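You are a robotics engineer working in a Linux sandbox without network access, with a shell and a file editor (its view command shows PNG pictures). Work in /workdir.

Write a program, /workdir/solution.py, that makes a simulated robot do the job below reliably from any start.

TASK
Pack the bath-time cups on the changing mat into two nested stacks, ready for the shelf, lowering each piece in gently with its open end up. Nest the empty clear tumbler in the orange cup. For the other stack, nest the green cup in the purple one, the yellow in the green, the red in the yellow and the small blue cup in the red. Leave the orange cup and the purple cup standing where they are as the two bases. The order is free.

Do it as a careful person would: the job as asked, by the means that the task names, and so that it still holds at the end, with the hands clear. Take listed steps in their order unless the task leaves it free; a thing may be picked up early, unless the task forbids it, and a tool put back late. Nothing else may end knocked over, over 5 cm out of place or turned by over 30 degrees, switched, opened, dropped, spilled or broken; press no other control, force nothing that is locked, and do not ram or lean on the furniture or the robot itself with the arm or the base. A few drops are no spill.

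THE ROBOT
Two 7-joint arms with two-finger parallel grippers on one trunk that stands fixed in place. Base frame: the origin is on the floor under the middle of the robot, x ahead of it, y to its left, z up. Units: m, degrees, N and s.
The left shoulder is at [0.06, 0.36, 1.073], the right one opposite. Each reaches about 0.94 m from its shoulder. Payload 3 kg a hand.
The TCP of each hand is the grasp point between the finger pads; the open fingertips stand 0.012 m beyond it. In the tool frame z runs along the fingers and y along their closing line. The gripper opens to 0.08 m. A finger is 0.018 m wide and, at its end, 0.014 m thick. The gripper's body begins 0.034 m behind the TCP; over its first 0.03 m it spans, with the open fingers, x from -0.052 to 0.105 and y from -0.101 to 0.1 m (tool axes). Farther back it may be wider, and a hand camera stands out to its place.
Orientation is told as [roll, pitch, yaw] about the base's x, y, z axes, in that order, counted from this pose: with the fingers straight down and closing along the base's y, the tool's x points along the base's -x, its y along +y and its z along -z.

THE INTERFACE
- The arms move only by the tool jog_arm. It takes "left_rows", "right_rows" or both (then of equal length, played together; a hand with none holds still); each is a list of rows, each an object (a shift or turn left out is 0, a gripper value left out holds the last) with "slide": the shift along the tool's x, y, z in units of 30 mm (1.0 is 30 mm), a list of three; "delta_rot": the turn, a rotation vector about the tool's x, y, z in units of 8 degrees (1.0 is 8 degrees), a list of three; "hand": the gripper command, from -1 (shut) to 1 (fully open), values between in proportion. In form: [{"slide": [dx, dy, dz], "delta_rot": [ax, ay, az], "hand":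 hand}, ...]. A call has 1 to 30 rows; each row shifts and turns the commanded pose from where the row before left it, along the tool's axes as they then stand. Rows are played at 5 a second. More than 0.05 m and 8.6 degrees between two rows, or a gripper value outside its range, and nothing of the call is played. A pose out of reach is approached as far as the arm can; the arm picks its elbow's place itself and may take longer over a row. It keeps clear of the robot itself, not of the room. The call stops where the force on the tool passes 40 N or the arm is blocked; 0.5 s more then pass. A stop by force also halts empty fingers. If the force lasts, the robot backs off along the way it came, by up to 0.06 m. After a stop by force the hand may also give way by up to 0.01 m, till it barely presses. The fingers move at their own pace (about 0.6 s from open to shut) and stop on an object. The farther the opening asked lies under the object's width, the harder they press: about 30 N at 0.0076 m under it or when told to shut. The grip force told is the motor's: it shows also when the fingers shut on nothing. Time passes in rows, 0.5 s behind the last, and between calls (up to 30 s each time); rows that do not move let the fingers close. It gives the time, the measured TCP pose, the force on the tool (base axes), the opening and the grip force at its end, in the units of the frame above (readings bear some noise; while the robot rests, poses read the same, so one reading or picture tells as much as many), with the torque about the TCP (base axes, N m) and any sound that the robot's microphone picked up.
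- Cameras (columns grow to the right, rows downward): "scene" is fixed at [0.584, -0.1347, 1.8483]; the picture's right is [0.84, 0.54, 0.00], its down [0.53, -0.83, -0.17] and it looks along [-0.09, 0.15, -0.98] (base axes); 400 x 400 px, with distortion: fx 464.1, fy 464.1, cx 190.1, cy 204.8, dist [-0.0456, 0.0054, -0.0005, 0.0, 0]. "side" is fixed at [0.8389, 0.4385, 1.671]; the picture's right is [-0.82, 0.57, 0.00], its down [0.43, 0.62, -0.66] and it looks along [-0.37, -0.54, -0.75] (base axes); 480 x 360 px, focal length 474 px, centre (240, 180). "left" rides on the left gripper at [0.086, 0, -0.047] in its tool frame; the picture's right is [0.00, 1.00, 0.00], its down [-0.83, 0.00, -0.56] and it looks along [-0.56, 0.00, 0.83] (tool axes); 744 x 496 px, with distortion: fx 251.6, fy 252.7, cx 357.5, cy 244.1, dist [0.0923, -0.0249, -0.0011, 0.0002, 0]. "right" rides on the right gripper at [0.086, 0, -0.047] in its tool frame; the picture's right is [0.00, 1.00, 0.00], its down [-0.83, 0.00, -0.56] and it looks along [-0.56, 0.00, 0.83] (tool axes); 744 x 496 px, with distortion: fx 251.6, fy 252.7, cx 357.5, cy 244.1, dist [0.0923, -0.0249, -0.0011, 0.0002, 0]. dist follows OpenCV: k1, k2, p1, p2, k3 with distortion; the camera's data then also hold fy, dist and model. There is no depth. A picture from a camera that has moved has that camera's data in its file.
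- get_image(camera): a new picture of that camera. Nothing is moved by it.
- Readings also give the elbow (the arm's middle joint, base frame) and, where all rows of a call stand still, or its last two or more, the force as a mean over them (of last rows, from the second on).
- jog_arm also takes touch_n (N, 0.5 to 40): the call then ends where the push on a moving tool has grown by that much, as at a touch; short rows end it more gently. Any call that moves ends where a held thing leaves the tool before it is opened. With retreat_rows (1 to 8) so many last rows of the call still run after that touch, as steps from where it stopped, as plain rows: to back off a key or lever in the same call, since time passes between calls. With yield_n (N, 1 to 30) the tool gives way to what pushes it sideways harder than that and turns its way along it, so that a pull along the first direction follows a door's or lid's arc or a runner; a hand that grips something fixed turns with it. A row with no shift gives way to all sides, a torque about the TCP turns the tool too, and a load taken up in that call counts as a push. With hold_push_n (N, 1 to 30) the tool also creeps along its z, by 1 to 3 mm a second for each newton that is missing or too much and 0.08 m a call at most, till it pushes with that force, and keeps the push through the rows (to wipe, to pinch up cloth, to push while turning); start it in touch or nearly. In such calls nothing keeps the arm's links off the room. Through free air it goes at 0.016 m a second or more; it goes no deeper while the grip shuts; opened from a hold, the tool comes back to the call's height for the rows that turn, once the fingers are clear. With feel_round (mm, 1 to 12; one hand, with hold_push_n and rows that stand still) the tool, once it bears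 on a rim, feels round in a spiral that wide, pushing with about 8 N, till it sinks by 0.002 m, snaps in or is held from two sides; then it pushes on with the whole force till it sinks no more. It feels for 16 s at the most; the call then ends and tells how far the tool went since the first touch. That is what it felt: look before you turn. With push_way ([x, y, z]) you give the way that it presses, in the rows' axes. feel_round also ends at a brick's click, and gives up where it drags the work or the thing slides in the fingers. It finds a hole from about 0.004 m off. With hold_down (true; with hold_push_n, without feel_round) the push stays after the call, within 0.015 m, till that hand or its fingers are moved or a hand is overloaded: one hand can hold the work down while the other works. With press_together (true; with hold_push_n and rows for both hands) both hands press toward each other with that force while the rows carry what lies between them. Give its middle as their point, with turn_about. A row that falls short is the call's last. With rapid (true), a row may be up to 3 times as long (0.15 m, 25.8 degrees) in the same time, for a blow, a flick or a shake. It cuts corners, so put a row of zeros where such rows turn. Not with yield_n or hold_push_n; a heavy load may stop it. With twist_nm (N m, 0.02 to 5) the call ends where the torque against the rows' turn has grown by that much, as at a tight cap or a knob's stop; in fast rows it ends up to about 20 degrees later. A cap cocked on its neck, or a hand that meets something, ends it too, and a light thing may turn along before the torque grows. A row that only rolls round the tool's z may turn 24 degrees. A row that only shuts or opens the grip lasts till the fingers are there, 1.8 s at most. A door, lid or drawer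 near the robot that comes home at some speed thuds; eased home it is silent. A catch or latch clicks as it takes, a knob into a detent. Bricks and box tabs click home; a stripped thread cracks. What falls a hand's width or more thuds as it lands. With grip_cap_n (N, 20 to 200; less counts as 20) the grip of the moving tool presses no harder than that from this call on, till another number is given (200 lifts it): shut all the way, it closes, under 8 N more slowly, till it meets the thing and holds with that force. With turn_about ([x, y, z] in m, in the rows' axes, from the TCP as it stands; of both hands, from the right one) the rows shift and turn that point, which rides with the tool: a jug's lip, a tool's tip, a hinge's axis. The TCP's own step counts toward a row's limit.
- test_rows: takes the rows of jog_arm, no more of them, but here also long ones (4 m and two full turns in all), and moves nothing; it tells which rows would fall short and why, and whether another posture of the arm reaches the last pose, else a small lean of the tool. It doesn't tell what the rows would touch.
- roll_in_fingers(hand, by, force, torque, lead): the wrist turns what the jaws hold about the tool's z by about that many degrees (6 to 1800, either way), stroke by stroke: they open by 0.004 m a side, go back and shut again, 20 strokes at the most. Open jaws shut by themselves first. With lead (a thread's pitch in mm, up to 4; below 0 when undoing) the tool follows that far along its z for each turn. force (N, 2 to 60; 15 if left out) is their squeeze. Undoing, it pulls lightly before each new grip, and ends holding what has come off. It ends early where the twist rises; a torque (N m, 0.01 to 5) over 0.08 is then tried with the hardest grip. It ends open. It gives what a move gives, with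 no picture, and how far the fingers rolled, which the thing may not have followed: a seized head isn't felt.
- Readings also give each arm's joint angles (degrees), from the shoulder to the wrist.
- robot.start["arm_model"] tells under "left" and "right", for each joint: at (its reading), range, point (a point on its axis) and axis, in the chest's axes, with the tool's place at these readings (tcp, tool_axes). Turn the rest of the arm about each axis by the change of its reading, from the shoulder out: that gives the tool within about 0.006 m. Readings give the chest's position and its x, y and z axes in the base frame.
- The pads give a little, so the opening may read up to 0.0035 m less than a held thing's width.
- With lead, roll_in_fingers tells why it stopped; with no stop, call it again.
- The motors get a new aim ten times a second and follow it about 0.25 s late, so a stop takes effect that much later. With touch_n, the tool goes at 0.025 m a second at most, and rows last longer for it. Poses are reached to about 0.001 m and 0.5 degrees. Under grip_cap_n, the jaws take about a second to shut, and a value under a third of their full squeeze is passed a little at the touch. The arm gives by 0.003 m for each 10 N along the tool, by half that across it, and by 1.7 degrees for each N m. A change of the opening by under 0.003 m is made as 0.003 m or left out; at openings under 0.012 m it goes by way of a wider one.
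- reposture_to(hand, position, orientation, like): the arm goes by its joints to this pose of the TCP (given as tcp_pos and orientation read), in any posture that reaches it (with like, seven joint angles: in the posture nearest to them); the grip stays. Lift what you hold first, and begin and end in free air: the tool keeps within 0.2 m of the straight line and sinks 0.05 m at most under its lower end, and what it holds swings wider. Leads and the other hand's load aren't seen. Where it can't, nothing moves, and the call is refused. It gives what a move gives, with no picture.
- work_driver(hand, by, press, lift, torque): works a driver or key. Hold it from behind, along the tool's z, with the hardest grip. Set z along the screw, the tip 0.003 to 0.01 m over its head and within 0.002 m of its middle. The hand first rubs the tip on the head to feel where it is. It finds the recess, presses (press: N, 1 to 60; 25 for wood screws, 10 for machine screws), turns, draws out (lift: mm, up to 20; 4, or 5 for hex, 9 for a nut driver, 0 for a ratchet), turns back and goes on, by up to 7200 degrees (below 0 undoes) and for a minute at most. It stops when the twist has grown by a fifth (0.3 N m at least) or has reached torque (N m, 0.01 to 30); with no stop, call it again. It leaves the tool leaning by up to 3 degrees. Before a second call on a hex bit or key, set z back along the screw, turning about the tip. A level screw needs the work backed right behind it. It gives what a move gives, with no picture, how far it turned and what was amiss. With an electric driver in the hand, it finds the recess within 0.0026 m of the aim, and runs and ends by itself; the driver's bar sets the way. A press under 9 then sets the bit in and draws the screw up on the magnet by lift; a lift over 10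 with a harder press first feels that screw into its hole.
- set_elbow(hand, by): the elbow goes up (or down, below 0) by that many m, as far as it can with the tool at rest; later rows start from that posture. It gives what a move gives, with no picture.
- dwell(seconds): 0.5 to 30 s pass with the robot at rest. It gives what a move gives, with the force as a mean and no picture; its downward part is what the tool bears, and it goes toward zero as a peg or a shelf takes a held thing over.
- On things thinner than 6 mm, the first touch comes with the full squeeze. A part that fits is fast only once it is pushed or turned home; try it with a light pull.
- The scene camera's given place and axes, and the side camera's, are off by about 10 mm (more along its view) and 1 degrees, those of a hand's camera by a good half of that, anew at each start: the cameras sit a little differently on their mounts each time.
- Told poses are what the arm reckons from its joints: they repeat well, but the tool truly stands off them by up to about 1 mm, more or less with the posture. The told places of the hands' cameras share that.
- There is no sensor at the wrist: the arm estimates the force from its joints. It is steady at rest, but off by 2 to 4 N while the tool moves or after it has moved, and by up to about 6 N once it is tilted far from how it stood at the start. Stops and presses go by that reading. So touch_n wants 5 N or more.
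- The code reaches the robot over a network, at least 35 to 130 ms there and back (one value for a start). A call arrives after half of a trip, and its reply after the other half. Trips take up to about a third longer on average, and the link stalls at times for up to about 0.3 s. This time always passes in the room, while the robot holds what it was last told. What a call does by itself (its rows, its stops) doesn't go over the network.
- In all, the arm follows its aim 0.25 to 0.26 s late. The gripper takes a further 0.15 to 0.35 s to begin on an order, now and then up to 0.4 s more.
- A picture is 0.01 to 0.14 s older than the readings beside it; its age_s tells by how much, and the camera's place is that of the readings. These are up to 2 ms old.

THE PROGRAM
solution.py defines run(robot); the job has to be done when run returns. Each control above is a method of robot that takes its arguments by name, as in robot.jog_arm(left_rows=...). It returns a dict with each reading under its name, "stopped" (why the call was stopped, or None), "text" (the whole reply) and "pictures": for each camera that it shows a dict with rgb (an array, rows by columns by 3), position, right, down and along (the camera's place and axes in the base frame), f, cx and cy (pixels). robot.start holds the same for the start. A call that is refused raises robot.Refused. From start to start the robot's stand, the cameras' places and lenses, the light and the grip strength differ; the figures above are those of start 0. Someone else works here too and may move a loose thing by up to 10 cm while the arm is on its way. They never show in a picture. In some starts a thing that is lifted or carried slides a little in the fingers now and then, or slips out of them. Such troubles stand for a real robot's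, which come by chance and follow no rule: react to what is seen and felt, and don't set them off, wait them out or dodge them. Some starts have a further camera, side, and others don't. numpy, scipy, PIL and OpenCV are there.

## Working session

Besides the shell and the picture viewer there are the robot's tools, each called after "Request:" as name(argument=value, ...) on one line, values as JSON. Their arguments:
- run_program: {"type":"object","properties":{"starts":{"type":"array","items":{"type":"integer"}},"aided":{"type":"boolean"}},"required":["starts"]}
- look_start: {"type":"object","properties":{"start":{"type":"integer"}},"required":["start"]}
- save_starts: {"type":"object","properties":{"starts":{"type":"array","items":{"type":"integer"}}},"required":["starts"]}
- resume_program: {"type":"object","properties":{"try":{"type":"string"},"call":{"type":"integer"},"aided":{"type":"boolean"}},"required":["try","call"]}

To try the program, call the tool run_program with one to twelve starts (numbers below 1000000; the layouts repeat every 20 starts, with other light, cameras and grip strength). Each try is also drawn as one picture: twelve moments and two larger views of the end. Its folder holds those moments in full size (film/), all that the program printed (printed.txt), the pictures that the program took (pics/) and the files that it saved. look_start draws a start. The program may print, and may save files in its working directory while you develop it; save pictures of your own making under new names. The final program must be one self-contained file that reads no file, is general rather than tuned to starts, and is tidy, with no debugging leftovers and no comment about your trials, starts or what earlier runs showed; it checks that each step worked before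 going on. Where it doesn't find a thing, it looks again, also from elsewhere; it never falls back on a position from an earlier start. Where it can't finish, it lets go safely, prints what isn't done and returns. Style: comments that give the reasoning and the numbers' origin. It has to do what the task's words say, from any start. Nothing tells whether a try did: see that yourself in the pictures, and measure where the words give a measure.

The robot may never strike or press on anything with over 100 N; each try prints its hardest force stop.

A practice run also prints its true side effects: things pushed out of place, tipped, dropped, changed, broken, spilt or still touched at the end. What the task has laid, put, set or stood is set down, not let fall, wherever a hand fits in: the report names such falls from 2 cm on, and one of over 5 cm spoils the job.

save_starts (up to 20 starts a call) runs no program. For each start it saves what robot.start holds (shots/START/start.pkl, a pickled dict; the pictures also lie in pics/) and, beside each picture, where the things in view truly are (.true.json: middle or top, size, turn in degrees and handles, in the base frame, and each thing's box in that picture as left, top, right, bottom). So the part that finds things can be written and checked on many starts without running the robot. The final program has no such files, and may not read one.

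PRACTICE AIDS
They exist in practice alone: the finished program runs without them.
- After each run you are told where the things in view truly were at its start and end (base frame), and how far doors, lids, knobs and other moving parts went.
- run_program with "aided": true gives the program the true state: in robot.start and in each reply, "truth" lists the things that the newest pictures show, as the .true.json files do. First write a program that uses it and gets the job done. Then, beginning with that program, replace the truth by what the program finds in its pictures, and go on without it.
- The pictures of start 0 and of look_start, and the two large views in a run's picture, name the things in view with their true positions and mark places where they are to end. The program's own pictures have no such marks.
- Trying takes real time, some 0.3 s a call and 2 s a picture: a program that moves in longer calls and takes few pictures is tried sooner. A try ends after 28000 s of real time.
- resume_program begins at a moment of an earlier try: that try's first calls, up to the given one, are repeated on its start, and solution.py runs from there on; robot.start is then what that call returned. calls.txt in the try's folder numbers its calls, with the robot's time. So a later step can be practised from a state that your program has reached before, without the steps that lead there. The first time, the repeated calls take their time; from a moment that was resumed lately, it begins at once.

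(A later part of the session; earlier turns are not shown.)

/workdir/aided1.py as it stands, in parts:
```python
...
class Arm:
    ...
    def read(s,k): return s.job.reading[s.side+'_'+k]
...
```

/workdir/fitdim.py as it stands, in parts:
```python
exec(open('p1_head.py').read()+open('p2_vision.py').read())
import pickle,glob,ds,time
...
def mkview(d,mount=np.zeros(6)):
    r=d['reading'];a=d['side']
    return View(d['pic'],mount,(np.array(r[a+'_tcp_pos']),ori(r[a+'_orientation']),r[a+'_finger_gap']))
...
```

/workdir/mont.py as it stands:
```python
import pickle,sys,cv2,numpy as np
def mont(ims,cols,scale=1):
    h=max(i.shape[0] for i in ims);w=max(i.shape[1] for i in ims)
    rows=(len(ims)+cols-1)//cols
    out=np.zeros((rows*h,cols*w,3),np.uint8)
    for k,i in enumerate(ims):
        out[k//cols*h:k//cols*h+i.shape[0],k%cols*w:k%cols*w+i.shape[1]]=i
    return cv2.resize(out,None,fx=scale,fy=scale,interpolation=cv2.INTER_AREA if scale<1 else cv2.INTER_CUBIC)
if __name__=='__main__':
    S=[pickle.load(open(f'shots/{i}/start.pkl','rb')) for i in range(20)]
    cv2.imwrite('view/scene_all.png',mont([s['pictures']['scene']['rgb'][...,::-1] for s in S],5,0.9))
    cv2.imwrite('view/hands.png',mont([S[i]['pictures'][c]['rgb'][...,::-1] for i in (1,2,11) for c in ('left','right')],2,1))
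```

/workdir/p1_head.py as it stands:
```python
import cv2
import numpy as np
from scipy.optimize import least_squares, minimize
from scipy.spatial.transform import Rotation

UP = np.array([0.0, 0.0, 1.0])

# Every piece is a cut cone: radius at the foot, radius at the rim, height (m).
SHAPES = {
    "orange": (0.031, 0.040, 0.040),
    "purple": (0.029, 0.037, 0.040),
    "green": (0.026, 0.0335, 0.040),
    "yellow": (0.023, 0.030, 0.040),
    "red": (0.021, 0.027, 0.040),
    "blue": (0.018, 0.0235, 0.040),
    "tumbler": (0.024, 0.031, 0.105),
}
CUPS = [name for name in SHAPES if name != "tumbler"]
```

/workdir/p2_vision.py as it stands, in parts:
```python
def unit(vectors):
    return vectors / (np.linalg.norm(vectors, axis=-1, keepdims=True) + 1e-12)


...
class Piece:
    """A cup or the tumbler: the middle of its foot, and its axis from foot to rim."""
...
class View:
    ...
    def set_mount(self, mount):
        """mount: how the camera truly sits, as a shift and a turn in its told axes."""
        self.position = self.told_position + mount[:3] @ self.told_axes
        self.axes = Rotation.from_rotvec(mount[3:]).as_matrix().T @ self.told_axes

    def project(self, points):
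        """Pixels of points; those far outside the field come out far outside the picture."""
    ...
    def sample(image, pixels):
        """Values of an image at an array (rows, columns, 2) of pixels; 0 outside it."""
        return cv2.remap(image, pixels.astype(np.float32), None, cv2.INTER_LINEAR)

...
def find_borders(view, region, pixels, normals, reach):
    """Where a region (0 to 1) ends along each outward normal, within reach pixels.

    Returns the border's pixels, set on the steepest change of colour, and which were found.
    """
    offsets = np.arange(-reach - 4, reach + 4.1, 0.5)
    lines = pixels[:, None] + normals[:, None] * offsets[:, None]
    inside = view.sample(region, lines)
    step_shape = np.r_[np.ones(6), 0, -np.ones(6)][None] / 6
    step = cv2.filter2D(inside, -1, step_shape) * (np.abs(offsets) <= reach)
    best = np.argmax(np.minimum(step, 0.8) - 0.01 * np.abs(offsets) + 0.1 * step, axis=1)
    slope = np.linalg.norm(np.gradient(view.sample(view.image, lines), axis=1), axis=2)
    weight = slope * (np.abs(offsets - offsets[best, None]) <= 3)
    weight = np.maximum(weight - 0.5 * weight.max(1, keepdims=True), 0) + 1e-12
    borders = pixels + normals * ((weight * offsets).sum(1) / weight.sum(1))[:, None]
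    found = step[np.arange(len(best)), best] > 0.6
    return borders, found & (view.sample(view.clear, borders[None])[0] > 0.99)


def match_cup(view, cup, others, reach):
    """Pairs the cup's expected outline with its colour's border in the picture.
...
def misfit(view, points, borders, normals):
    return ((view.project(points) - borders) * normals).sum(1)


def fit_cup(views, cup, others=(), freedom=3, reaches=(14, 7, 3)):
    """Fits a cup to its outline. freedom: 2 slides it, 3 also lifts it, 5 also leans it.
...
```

```bash
cd /workdir; python3 - <<'E'
s=open('p1_head.py').read()
for a,b in (("(0.031, 0.040,","(0.0352, 0.0413,"),("(0.029, 0.037,","(0.0322, 0.0378,"),("(0.026, 0.0335,","(0.0292, 0.0343,"),("(0.023, 0.030,","(0.0262, 0.0308,"),("(0.021, 0.027,","(0.0232, 0.0273,"),("(0.018, 0.0235,","(0.0202, 0.0238,")): s=s.replace(a,b)
open('p1_head.py','w').write(s)
E
cat > fitpad.py <<'E'
from fitdim import *
def padpts(gap,x):
    P=[];T=[];O=[]
    for s in(-1,1):
        for y in np.linspace(0.002,0.0065,6): P.append([0.009,s*(gap/2+y),0.012+x[0]]);T.append([0,1,0]);O.append([0,0,1])
        for z in np.linspace(-0.002,0.009,6): P.append([0.009,s*(gap/2+0.0085+x[1]+x[2]*z),z]);T.append([0,0,1]);O.append([0,s,0])
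    return map(np.array,(P,T,O))
def padmatch(v,reach):
    p,R,gap=v.tool; P,T,O=padpts(gap,[0,0,0]); W=P@R.T+p
    px=v.project(W); n=unit(v.project(W+1e-4*T@R.T)-px)[:,::-1]*[1,-1]; n*=np.sign(((v.project(W+1e-4*O@R.T)-px)*n).sum(1))[:,None]
    dark=(v.image.max(2)<0.36).astype(np.float32); c=v.clear; v.clear=np.ones_like(c)
    b,f=find_borders(v,dark,px,n,reach); v.clear=c
    return b,n,f
out=[]
for fn in sorted(glob.glob('runs/00[456]*/data.pkl')):
    L=pickle.load(open(fn,'rb'))[:5]; th={}
    for d in L: th.update(ds.tru(d['truth']))
    V=[mkview(d,pickle.load(open('mounts.pkl','rb'))[fn]) for d in L]; M=[]
    for v in V:
        P={n:Piece(n,th[n]) for n in SHAPES}
        for n in CUPS:
            oth=[p for m,p in P.items() if m!=n]
            c,sh,k=fit_cup([v],P[n],oth,3)
            if k>15 and sh>0.5:
                pts,b,nr,_=match_cup(v,c,oth,3); M.append((v,n,pts-c.foot,b,nr))
    PM=[padmatch(v,10) for v in V]
    def f(x):
        o=[]
        for v in V: v.set_mount(x[:6])
        for v,n,rel,b,nr in M: o.append(misfit(v,th[n]+rel,b,nr)+x[6])
        for v,(b,n,ok) in zip(V,PM):
            p,R,gap=v.tool; P,_,_=padpts(gap,x[7:]*[1,1,50]); o.append(misfit(v,P@R.T+p,b,n)[ok])
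        return np.concatenate(o)
    r=least_squares(f,np.zeros(10),loss='cauchy',f_scale=0.7,x_scale=0.001); k=sum(m[2].sum() for m in PM)
    print(fn[5:16],'mount',(r.x[:3]*1000).round(1),np.degrees(r.x[3:6]).round(2),'mad',np.median(abs(r.fun)).round(2),np.median(abs(r.fun[-k:])).round(2),k,'bias',r.x[6].round(2),(r.x[7:]*[1000,1000,50]).round(2)); out.append(r.x)
print(np.mean(out,0)[6:],np.std(out,0)[6:])
E
python3 fitpad.py
```

```text
004_start0/ mount [-3.7  4.1  0.1] [-0.35  0.42 -0.3 ] mad 0.64 0.54 119 bias -0.57 [-1.83  0.97 -0.02]
004_start1/ mount [-7.2 -2.9 -0.4] [ 0.09  0.27 -0.36] mad 0.57 0.46 113 bias -0.73 [-1.79  0.84 -0.01]
004_start11 mount [ 3.3  4.  -4.1] [ 0.06  0.21 -0.36] mad 0.66 0.83 120 bias -0.47 [-3.33  0.7  -0.05]
005_start11 mount [ 4.2  3.8 -2.8] [-0.09  0.15 -0.14] mad 0.5 0.57 120 bias -0.55 [-2.52  0.65 -0.02]
006_start1/ mount [-6.6 -2.6 -0.2] [ 0.17  0.18 -0.38] mad 0.7 0.67 114 bias -0.84 [-1.74  0.79 -0.  ]
006_start14 mount [-2.9 -3.4  6.1] [ 0.01  0.21 -0.14] mad 0.43 0.61 119 bias -0.52 [-0.76  0.72 -0.  ]
006_start17 mount [-0.3 -5.4  6. ] [-0.14  0.23 -1.09] mad 0.55 0.6 119 bias -0.34 [-1.32  1.   -0.  ]
006_start2/ mount [-0.2 -5.1  3.6] [-0.54 -0.29 -0.37] mad 0.57 0.9 115 bias -0.62 [-1.27  1.2  -0.01]
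006_start3/ mount [-1.5  3.1  2.2] [ 0.12 -0.34 -0.16] mad 0.57 0.61 114 bias -0.56 [-2.38  1.03 -0.02]
006_start4/ mount [-5.4  0.  -1.8] [-0.33  0.07 -0.52] mad 0.45 0.64 114 bias -0.64 [-2.08  1.08 -0.02]
006_start5/ mount [-3.4 -0.9  0.5] [-0.61  0.59 -1.  ] mad 0.52 0.48 114 bias -0.53 [-2.34  1.45 -0.03]
006_start7/ mount [ 3.5 -1.5  7.2] [-0.36 -0.39 -0.1 ] mad 0.53 0.7 109 bias -0.87 [-2.07  0.66 -0.02]
[-6.02092793e-01 -1.95169546e-03  9.24889099e-04 -3.65007197e-04] [0.14473482 0.00064117 0.00023396 0.00023749]
```

```bash
cd /workdir; python3 - <<'E'
s=open('p2_vision.py').read()
s=s.replace("""    borders = pixels + normals * ((weight * offsets).sum(1) / weight.sum(1))[:, None]
""","""    # The lens's blur lets the bright mat eat about half a pixel into what is darker.
    borders = pixels + normals * ((weight * offsets).sum(1) / weight.sum(1) + 0.55)[:, None]
""")
open('p2_vision.py','w').write(s)
E
python3 fitpad.py | tail -1; cat > matprof.py <<'E'
from fitdim import *
from mont import mont
ims=[]
for fn,k in (('runs/006_start2/data.pkl',2),('runs/006_start14/data.pkl',0),('runs/006_start5/data.pkl',1)):
    L=pickle.load(open(fn,'rb')); th={}
    for d in L: th.update(ds.tru(d['truth']))
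    v=mkview(L[k],pickle.load(open('mounts.pkl','rb'))[fn]); m=th['mat']; a=np.radians(m[2]+90)
    ax=np.array([np.cos(a),np.sin(a),0]); la=np.cross(UP,ax); c=np.r_[m[:2],0]
    for end in (-0.375,0.375):
        Y,Z=np.meshgrid(np.arange(-0.28,0.28,0.001),np.arange(1.03,0.90,-0.001))
        im=v.sample(L[k]['pic']['rgb'],v.project(c+ax*end+la*Y[...,None]+UP*Z[...,None]))[...,::-1].copy()
        im=cv2.resize(im,None,fx=1.4,fy=1.4)
        for y in (-.25,-.2,-.15,.15,.2,.25): cv2.line(im,(int((y+.28)*1400),0),(int((y+.28)*1400),200),(0,0,255),1)
        for z in (.929,.969,1.003): cv2.line(im,(0,int((1.03-z)*1400)),(800,int((1.03-z)*1400)),(255,0,0),1)
        ims.append(im)
cv2.imwrite('view/a.png',mont(ims,2))
E
python3 matprof.py
```

```text
[-0.03311909 -0.00175385  0.0010711  -0.00032672] [0.14221262 0.00062645 0.000294   0.00023837]
```

View /workdir/view/a.png

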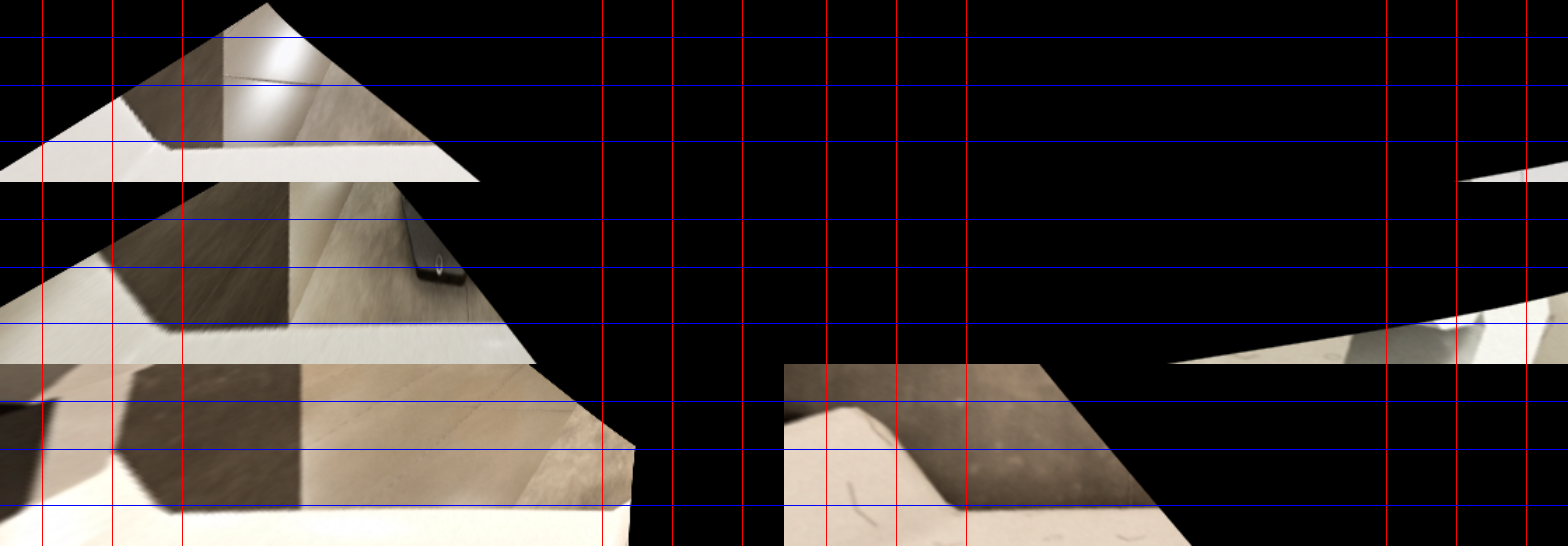

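```bash
cd /workdir && ls -la && cat p1_head.py && cat p2_vision.py
```

```text
total 128
drwxr-xr-x  7 agent agent  4096 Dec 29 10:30 .
drwxr-xr-x 22 root  root   4096 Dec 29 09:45 ..
-rw-r--r--  1 agent agent 10406 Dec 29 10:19 aided1.py
-rw-r--r--  1 agent agent  1427 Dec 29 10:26 col.py
-rw-r--r--  1 agent agent  1255 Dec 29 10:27 col2.py
-rw-r--r--  1 agent agent  1156 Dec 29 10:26 ds.py
-rw-r--r--  1 agent agent  1293 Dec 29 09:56 exp1.py
-rw-r--r--  1 agent agent  1482 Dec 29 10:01 exp2.py
-rw-r--r--  1 agent agent  1992 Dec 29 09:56 explib.py
-rw-r--r--  1 agent agent  1799 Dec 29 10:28 fitdim.py
-rw-r--r--  1 agent agent  1971 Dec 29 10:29 fitpad.py
-rw-r--r--  1 agent agent   327 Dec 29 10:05 kin.py
-rw-r--r--  1 agent agent   970 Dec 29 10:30 matprof.py
-rw-r--r--  1 agent agent   752 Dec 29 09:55 mont.py
-rw-r--r--  1 agent agent  1386 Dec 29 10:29 mounts.pkl
-rw-r--r--  1 agent agent   572 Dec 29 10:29 p1_head.py
-rw-r--r--  1 agent agent 12860 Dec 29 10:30 p2_vision.py
drwxr-xr-x  2 agent agent  4096 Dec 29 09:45 pics
drwxr-xr-x 16 agent agent  4096 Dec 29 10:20 runs
drwxr-xr-x 22 agent agent  4096 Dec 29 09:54 shots
-rw-r--r--  1 agent agent 10406 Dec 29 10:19 solution.py
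drwxr-xr-x  3 agent agent  4096 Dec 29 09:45 start0
-rw-r--r--  1 agent agent   833 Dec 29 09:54 summ.py
drwxr-xr-x  2 agent agent  4096 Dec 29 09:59 view
import cv2
import numpy as np
from scipy.optimize import least_squares, minimize
from scipy.spatial.transform import Rotation

UP = np.array([0.0, 0.0, 1.0])

# Every piece is a cut cone: radius at the foot, radius at the rim, height (m).
SHAPES = {
    "orange": (0.0352, 0.0413, 0.040),
    "purple": (0.0322, 0.0378, 0.040),
    "green": (0.0292, 0.0343, 0.040),
    "yellow": (0.0262, 0.0308, 0.040),
    "red": (0.0232, 0.0273, 0.040),
    "blue": (0.0202, 0.0238, 0.040),
    "tumbler": (0.024, 0.031, 0.105),
}
CUPS = [name for name in SHAPES if name != "tumbler"]


def unit(vectors):
    return vectors / (np.linalg.norm(vectors, axis=-1, keepdims=True) + 1e-12)


def turned(vectors, rotation_vector):
    return Rotation.from_rotvec(rotation_vector).apply(vectors)


class Piece:
    """A cup or the tumbler: the middle of its foot, and its axis from foot to rim."""

    def __init__(self, name, foot, axis=UP):
        self.name = name
        self.foot = np.array(foot, float)
        self.axis = unit(np.array(axis, float))
        self.foot_radius, self.rim_radius, self.height = SHAPES[name]

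    @property
    def rim(self):
        return self.foot + self.height * self.axis

    @property
    def middle(self):
        return self.foot + self.height / 2 * self.axis

    @property
    def lean(self):
        """Degrees off upright."""
        return np.degrees(np.arccos(np.clip(self.axis[2], -1, 1)))

    def distance(self, points):
        """Distance of points from the piece taken as solid; below 0 inside it."""
        along = (points - self.foot) @ self.axis
        off_axis = np.linalg.norm(points - self.foot - along[..., None] * self.axis, axis=-1)
        side = off_axis - np.interp(along, [0, self.height], [self.foot_radius, self.rim_radius])
        end = np.maximum(-along, along - self.height)
        return np.where((side > 0) & (end > 0), np.hypot(side, end), np.maximum(side, end))


def colour_labels(balanced):
    """Index into CUPS for each pixel, -1 where it has no cup's colour."""
    hue, saturation, value = cv2.split(cv2.cvtColor(balanced, cv2.COLOR_RGB2HSV))
    hue = (hue + 30) % 360 - 30
    # In shade the warm colours drift toward red, so their borders follow the brightness.
    # They lie midway between the hues measured on the red, orange and yellow cups.
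    red_end = np.interp(value, [0.15, 0.35, 0.5, 1.0], [5, 9.5, 12, 14])
    orange_end = np.interp(value, [0.07, 0.17, 0.35, 0.6, 1.0], [11, 17, 26, 29, 35])
    # The mat's shadows are brownish, so warm colours need more saturation to count.
    warm, cool = saturation > 0.42, saturation > 0.25
    regions = {
        "red": warm & (hue > -15) & (hue < red_end),
        "orange": warm & (hue >= red_end) & (hue < orange_end),
        "yellow": warm & (hue >= orange_end) & (hue < 62),
        "green": cool & (hue > 85) & (hue < 160),
        "blue": cool & (hue > 190) & (hue < 240),
        "purple": cool & (hue > 252) & (hue < 315),
    }
    labels = np.full(hue.shape, -1, np.int8)
    for name, region in regions.items():
        labels[region & (value > 0.05)] = CUPS.index(name)
    return labels


def finger_points(gap):
    """Corners of the two fingers in tool axes: 14 mm thick at the tip, 26 mm at the root."""
    return np.array([[[x, side * (gap / 2 + depth * thick), z]
                      for z, thick in ((0.012, 0.014), (-0.004, 0.015), (-0.02, 0.022), (-0.034, 0.026))
                      for x in (-0.01, 0.0, 0.01) for depth in (0, 0.5, 1)] for side in (-1, 1)])


class View:
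    """One picture with its camera. For a hand's camera, tool is (place, axes, opening)."""

    def __init__(self, picture, mount=np.zeros(6), tool=None):
        self.told_position = np.array(picture["position"], float)
        self.told_axes = np.array([picture["right"], picture["down"], picture["along"]], float)
        self.focal = np.array([picture["f"], picture.get("fy", picture["f"])], float)
        self.centre = np.array([picture["cx"], picture["cy"]], float)
        self.dist = np.array(picture.get("dist", np.zeros(5)), float)
        self.tool = tool
        self.set_mount(mount)

        # The mat is the largest bright, pale thing in view: it serves as white.
        smooth = cv2.GaussianBlur(np.asarray(picture["rgb"], np.float32), (0, 0), 0.8)
        coarse = smooth[::4, ::4].reshape(-1, 3)
        brightness = coarse.max(1)
        pale = coarse.min(1) >= 0.7 * brightness
        if pale.sum() < 50:
            pale[:] = True
        white = np.median(coarse[pale & (brightness >= np.percentile(brightness[pale], 60))], axis=0)
        self.image = (smooth / np.maximum(white, 1)).astype(np.float32)
        self.labels = colour_labels(self.image)
        self._edges = {}

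        self.clear = np.ones(self.labels.shape, np.float32)
        if tool is not None:
            place, axes, gap = tool
            for finger in finger_points(gap):
                pixels = self.project(finger @ axes.T + place)
                cv2.fillConvexPoly(self.clear, cv2.convexHull(pixels.astype(np.int32)), 0)
        self.clear = cv2.erode(self.clear, np.ones((9, 9)), borderValue=0)

    def set_mount(self, mount):
        """mount: how the camera truly sits, as a shift and a turn in its told axes."""
        self.position = self.told_position + mount[:3] @ self.told_axes
        self.axes = Rotation.from_rotvec(mount[3:]).as_matrix().T @ self.told_axes

    def project(self, points):
        """Pixels of points; those far outside the field come out far outside the picture."""
        local = (points - self.position) @ self.axes.T
        depth = np.maximum(local[..., 2], 1e-4)
        x, y = local[..., 0] / depth, local[..., 1] / depth
        k1, k2, p1, p2, k3 = self.dist
        # The lens polynomial folds back beyond the picture's corners (r = 1.8).
        r2 = np.minimum(x * x + y * y, 3.3)
        gain = 1 + r2 * (k1 + r2 * (k2 + r2 * k3))
        bent = np.stack([x * gain + p2 * r2, y * gain + p1 * r2], -1)
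        bent += 2 * np.clip(p2 * x + p1 * y, -0.01, 0.01)[..., None] * np.stack([x, y], -1)
        return np.clip(bent * self.focal + self.centre, -5000, 5000)

    def rays(self, pixels):
        matrix = np.array([[self.focal[0], 0, self.centre[0]], [0, self.focal[1], self.centre[1]], [0, 0, 1]])
        flat = cv2.undistortPoints(np.asarray(pixels, float).reshape(-1, 1, 2), matrix, self.dist)[:, 0]
        return unit(np.c_[flat, np.ones(len(flat))] @ self.axes)

    @staticmethod
    def sample(image, pixels):
        """Values of an image at an array (rows, columns, 2) of pixels; 0 outside it."""
        return cv2.remap(image, pixels.astype(np.float32), None, cv2.INTER_LINEAR)

    def edges(self, blur):
        """Direction of edges as a doubled angle, of length 0 in grain and 1 on any clear edge.

        Counting faint and strong edges alike lets the tumbler's stand up to the cups'.
        """
        if blur not in self._edges:
            logged = np.log(self.image + 0.1)
            dx, dy = cv2.Sobel(logged, -1, 1, 0), cv2.Sobel(logged, -1, 0, 1)
            xx, yy, xy = (dx * dx).sum(2), (dy * dy).sum(2), (dx * dy).sum(2)
            grain = np.median((xx + yy)[self.image[..., 1] > 0.6])
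            field = np.dstack([xx - yy, 2 * xy]) / (xx + yy + 3 * grain + 1e-4)[..., None]
            self._edges[blur] = cv2.GaussianBlur(field.astype(np.float32), (0, 0), blur)
        return self._edges[blur]


def outline(view, piece, shifts=np.zeros((1, 3)), count=48):
    """The lines of a piece as a view sees it, for each of several shifts of the piece.

    Returns points, their pixels, outward normals in the picture, and which points show.
    An opaque cup shows its silhouette; the tumbler shows its whole rim and foot as well.
    """
    across = unit(np.cross(piece.axis, [1, 0, 0] if abs(piece.axis[0]) < 0.8 else [0, 1, 0]))
    frame = np.array([across, np.cross(piece.axis, across), piece.axis])
    feet = piece.foot + shifts
    eye = (view.position - feet) @ frame.T
    taper = (piece.rim_radius - piece.foot_radius) / piece.height
    bearing = np.arctan2(eye[:, 1], eye[:, 0])[:, None]
    # The wall faces the eye within this angle of the eye's bearing, and grazes there.
    cosine = ((piece.foot_radius + taper * eye[:, 2]) / (np.hypot(eye[:, 0], eye[:, 1]) + 1e-9))[:, None]
    graze = np.arccos(np.clip(cosine, -1, 1))

    ring = (np.arange(count) + 0.5) * 2 * np.pi / count - np.pi
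    steps = int(count * piece.height / (2 * np.pi * piece.rim_radius))
    line = (np.arange(steps) + 0.5) / steps
    ones = np.ones((len(feet), 1))
    angle = bearing + np.hstack([ones * ring, ones * ring[::2], graze + 0 * line, -graze + 0 * line])
    level = np.r_[np.ones(count), np.zeros(count // 2), line, line] * piece.height
    on_wall = np.arange(len(level)) >= count + count // 2
    facing = np.abs(angle - bearing) < graze
    cap_facing = np.where(level > 0, eye[:, 2:] > piece.height, eye[:, 2:] < 0)
    shows = np.where(on_wall, np.abs(cosine) < 1, (facing != cap_facing) | (piece.name == "tumbler"))

    radial = np.stack([np.cos(angle), np.sin(angle), 0 * angle], -1) @ frame
    points = (feet[:, None] + level[:, None] * piece.axis
              + (piece.foot_radius + taper * level)[:, None] * radial)
    tangents = np.where(on_wall[:, None], piece.axis + taper * radial, np.cross(piece.axis, radial))
    pixels = view.project(points)
    normals = unit(view.project(points + 1e-4 * tangents) - pixels)[..., ::-1] * [1, -1]
    outward = pixels - view.project(piece.middle + shifts)[:, None]
    normals *= np.where((normals * outward).sum(-1) < 0, -1, 1)[..., None]
    return points, pixels, normals, shows & (view.sample(view.clear, pixels) > 0.99)


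def unhidden(view, points, others):
    """Which points the camera sees past the other pieces (marched in 4 mm steps)."""
    march = points[:, None] + unit(view.position - points)[:, None] * np.arange(0, 0.2, 0.004)[:, None]
    seen = np.ones(len(points), bool)
    for other in others:
        seen &= other.distance(march).min(1) > 0.0015
    return seen


def find_borders(view, region, pixels, normals, reach):
    """Where a region (0 to 1) ends along each outward normal, within reach pixels.

    Returns the border's pixels, set on the steepest change of colour, and which were found.
    """
    offsets = np.arange(-reach - 4, reach + 4.1, 0.5)
    lines = pixels[:, None] + normals[:, None] * offsets[:, None]
    inside = view.sample(region, lines)
    step_shape = np.r_[np.ones(6), 0, -np.ones(6)][None] / 6
    step = cv2.filter2D(inside, -1, step_shape) * (np.abs(offsets) <= reach)
    best = np.argmax(np.minimum(step, 0.8) - 0.01 * np.abs(offsets) + 0.1 * step, axis=1)
    slope = np.linalg.norm(np.gradient(view.sample(view.image, lines), axis=1), axis=2)
    weight = slope * (np.abs(offsets - offsets[best, None]) <= 3)
    weight = np.maximum(weight - 0.5 * weight.max(1, keepdims=True), 0) + 1e-12
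    # The lens's blur lets the bright mat eat about half a pixel into what is darker.
    borders = pixels + normals * ((weight * offsets).sum(1) / weight.sum(1) + 0.55)[:, None]
    found = step[np.arange(len(best)), best] > 0.6
    return borders, found & (view.sample(view.clear, borders[None])[0] > 0.99)


def match_cup(view, cup, others, reach):
    """Pairs the cup's expected outline with its colour's border in the picture.

    Returns the paired points, border pixels and normals, and how many points should show.
    """
    points, pixels, normals, shows = (part[0] for part in outline(view, cup))
    shows = shows & unhidden(view, points, others)
    region = (view.labels == CUPS.index(cup.name)).astype(np.float32)
    borders, found = find_borders(view, region, pixels, normals, reach)
    keep = shows & found
    return points[keep], borders[keep], normals[keep], shows.sum()


def misfit(view, points, borders, normals):
    return ((view.project(points) - borders) * normals).sum(1)


def fit_cup(views, cup, others=(), freedom=3, reaches=(14, 7, 3)):
    """Fits a cup to its outline. freedom: 2 slides it, 3 also lifts it, 5 also leans it.

    Returns the cup, the share of its outline that the pictures confirm, and that count.
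    """
    for reach in reaches:
        matches = [(view, *match_cup(view, cup, others, reach)) for view in views]
        if sum(len(match[1]) for match in matches) < 8:
            return cup, 0.0, 0

        def moved(change, points):
            change = np.r_[change, np.zeros(6 - freedom)]
            return turned(points - cup.middle, change[3:]) + cup.middle + change[:3]

        def residuals(change):
            # The weak pull to the last pose (1 px for 10 mm or 10 degrees) steadies short arcs.
            return np.concatenate([misfit(view, moved(change, points), borders, normals)
                                   for view, points, borders, normals, _ in matches if len(points)]
                                  + [change / [0.01, 0.01, 0.01, 0.17, 0.17][:freedom]])

        result = least_squares(residuals, np.zeros(freedom), loss="cauchy", f_scale=reach / 4,
                               x_scale=[0.001, 0.001, 0.001, 0.03, 0.03][:freedom], max_nfev=12)
        foot, rim = moved(result.x, np.array([cup.foot, cup.rim]))
        cup = Piece(cup.name, foot, rim - foot)
    confirmed = int((np.abs(result.fun[:-freedom]) < 1.5).sum())
    return cup, confirmed / max(sum(match[4] for match in matches), 1), confirmed
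```

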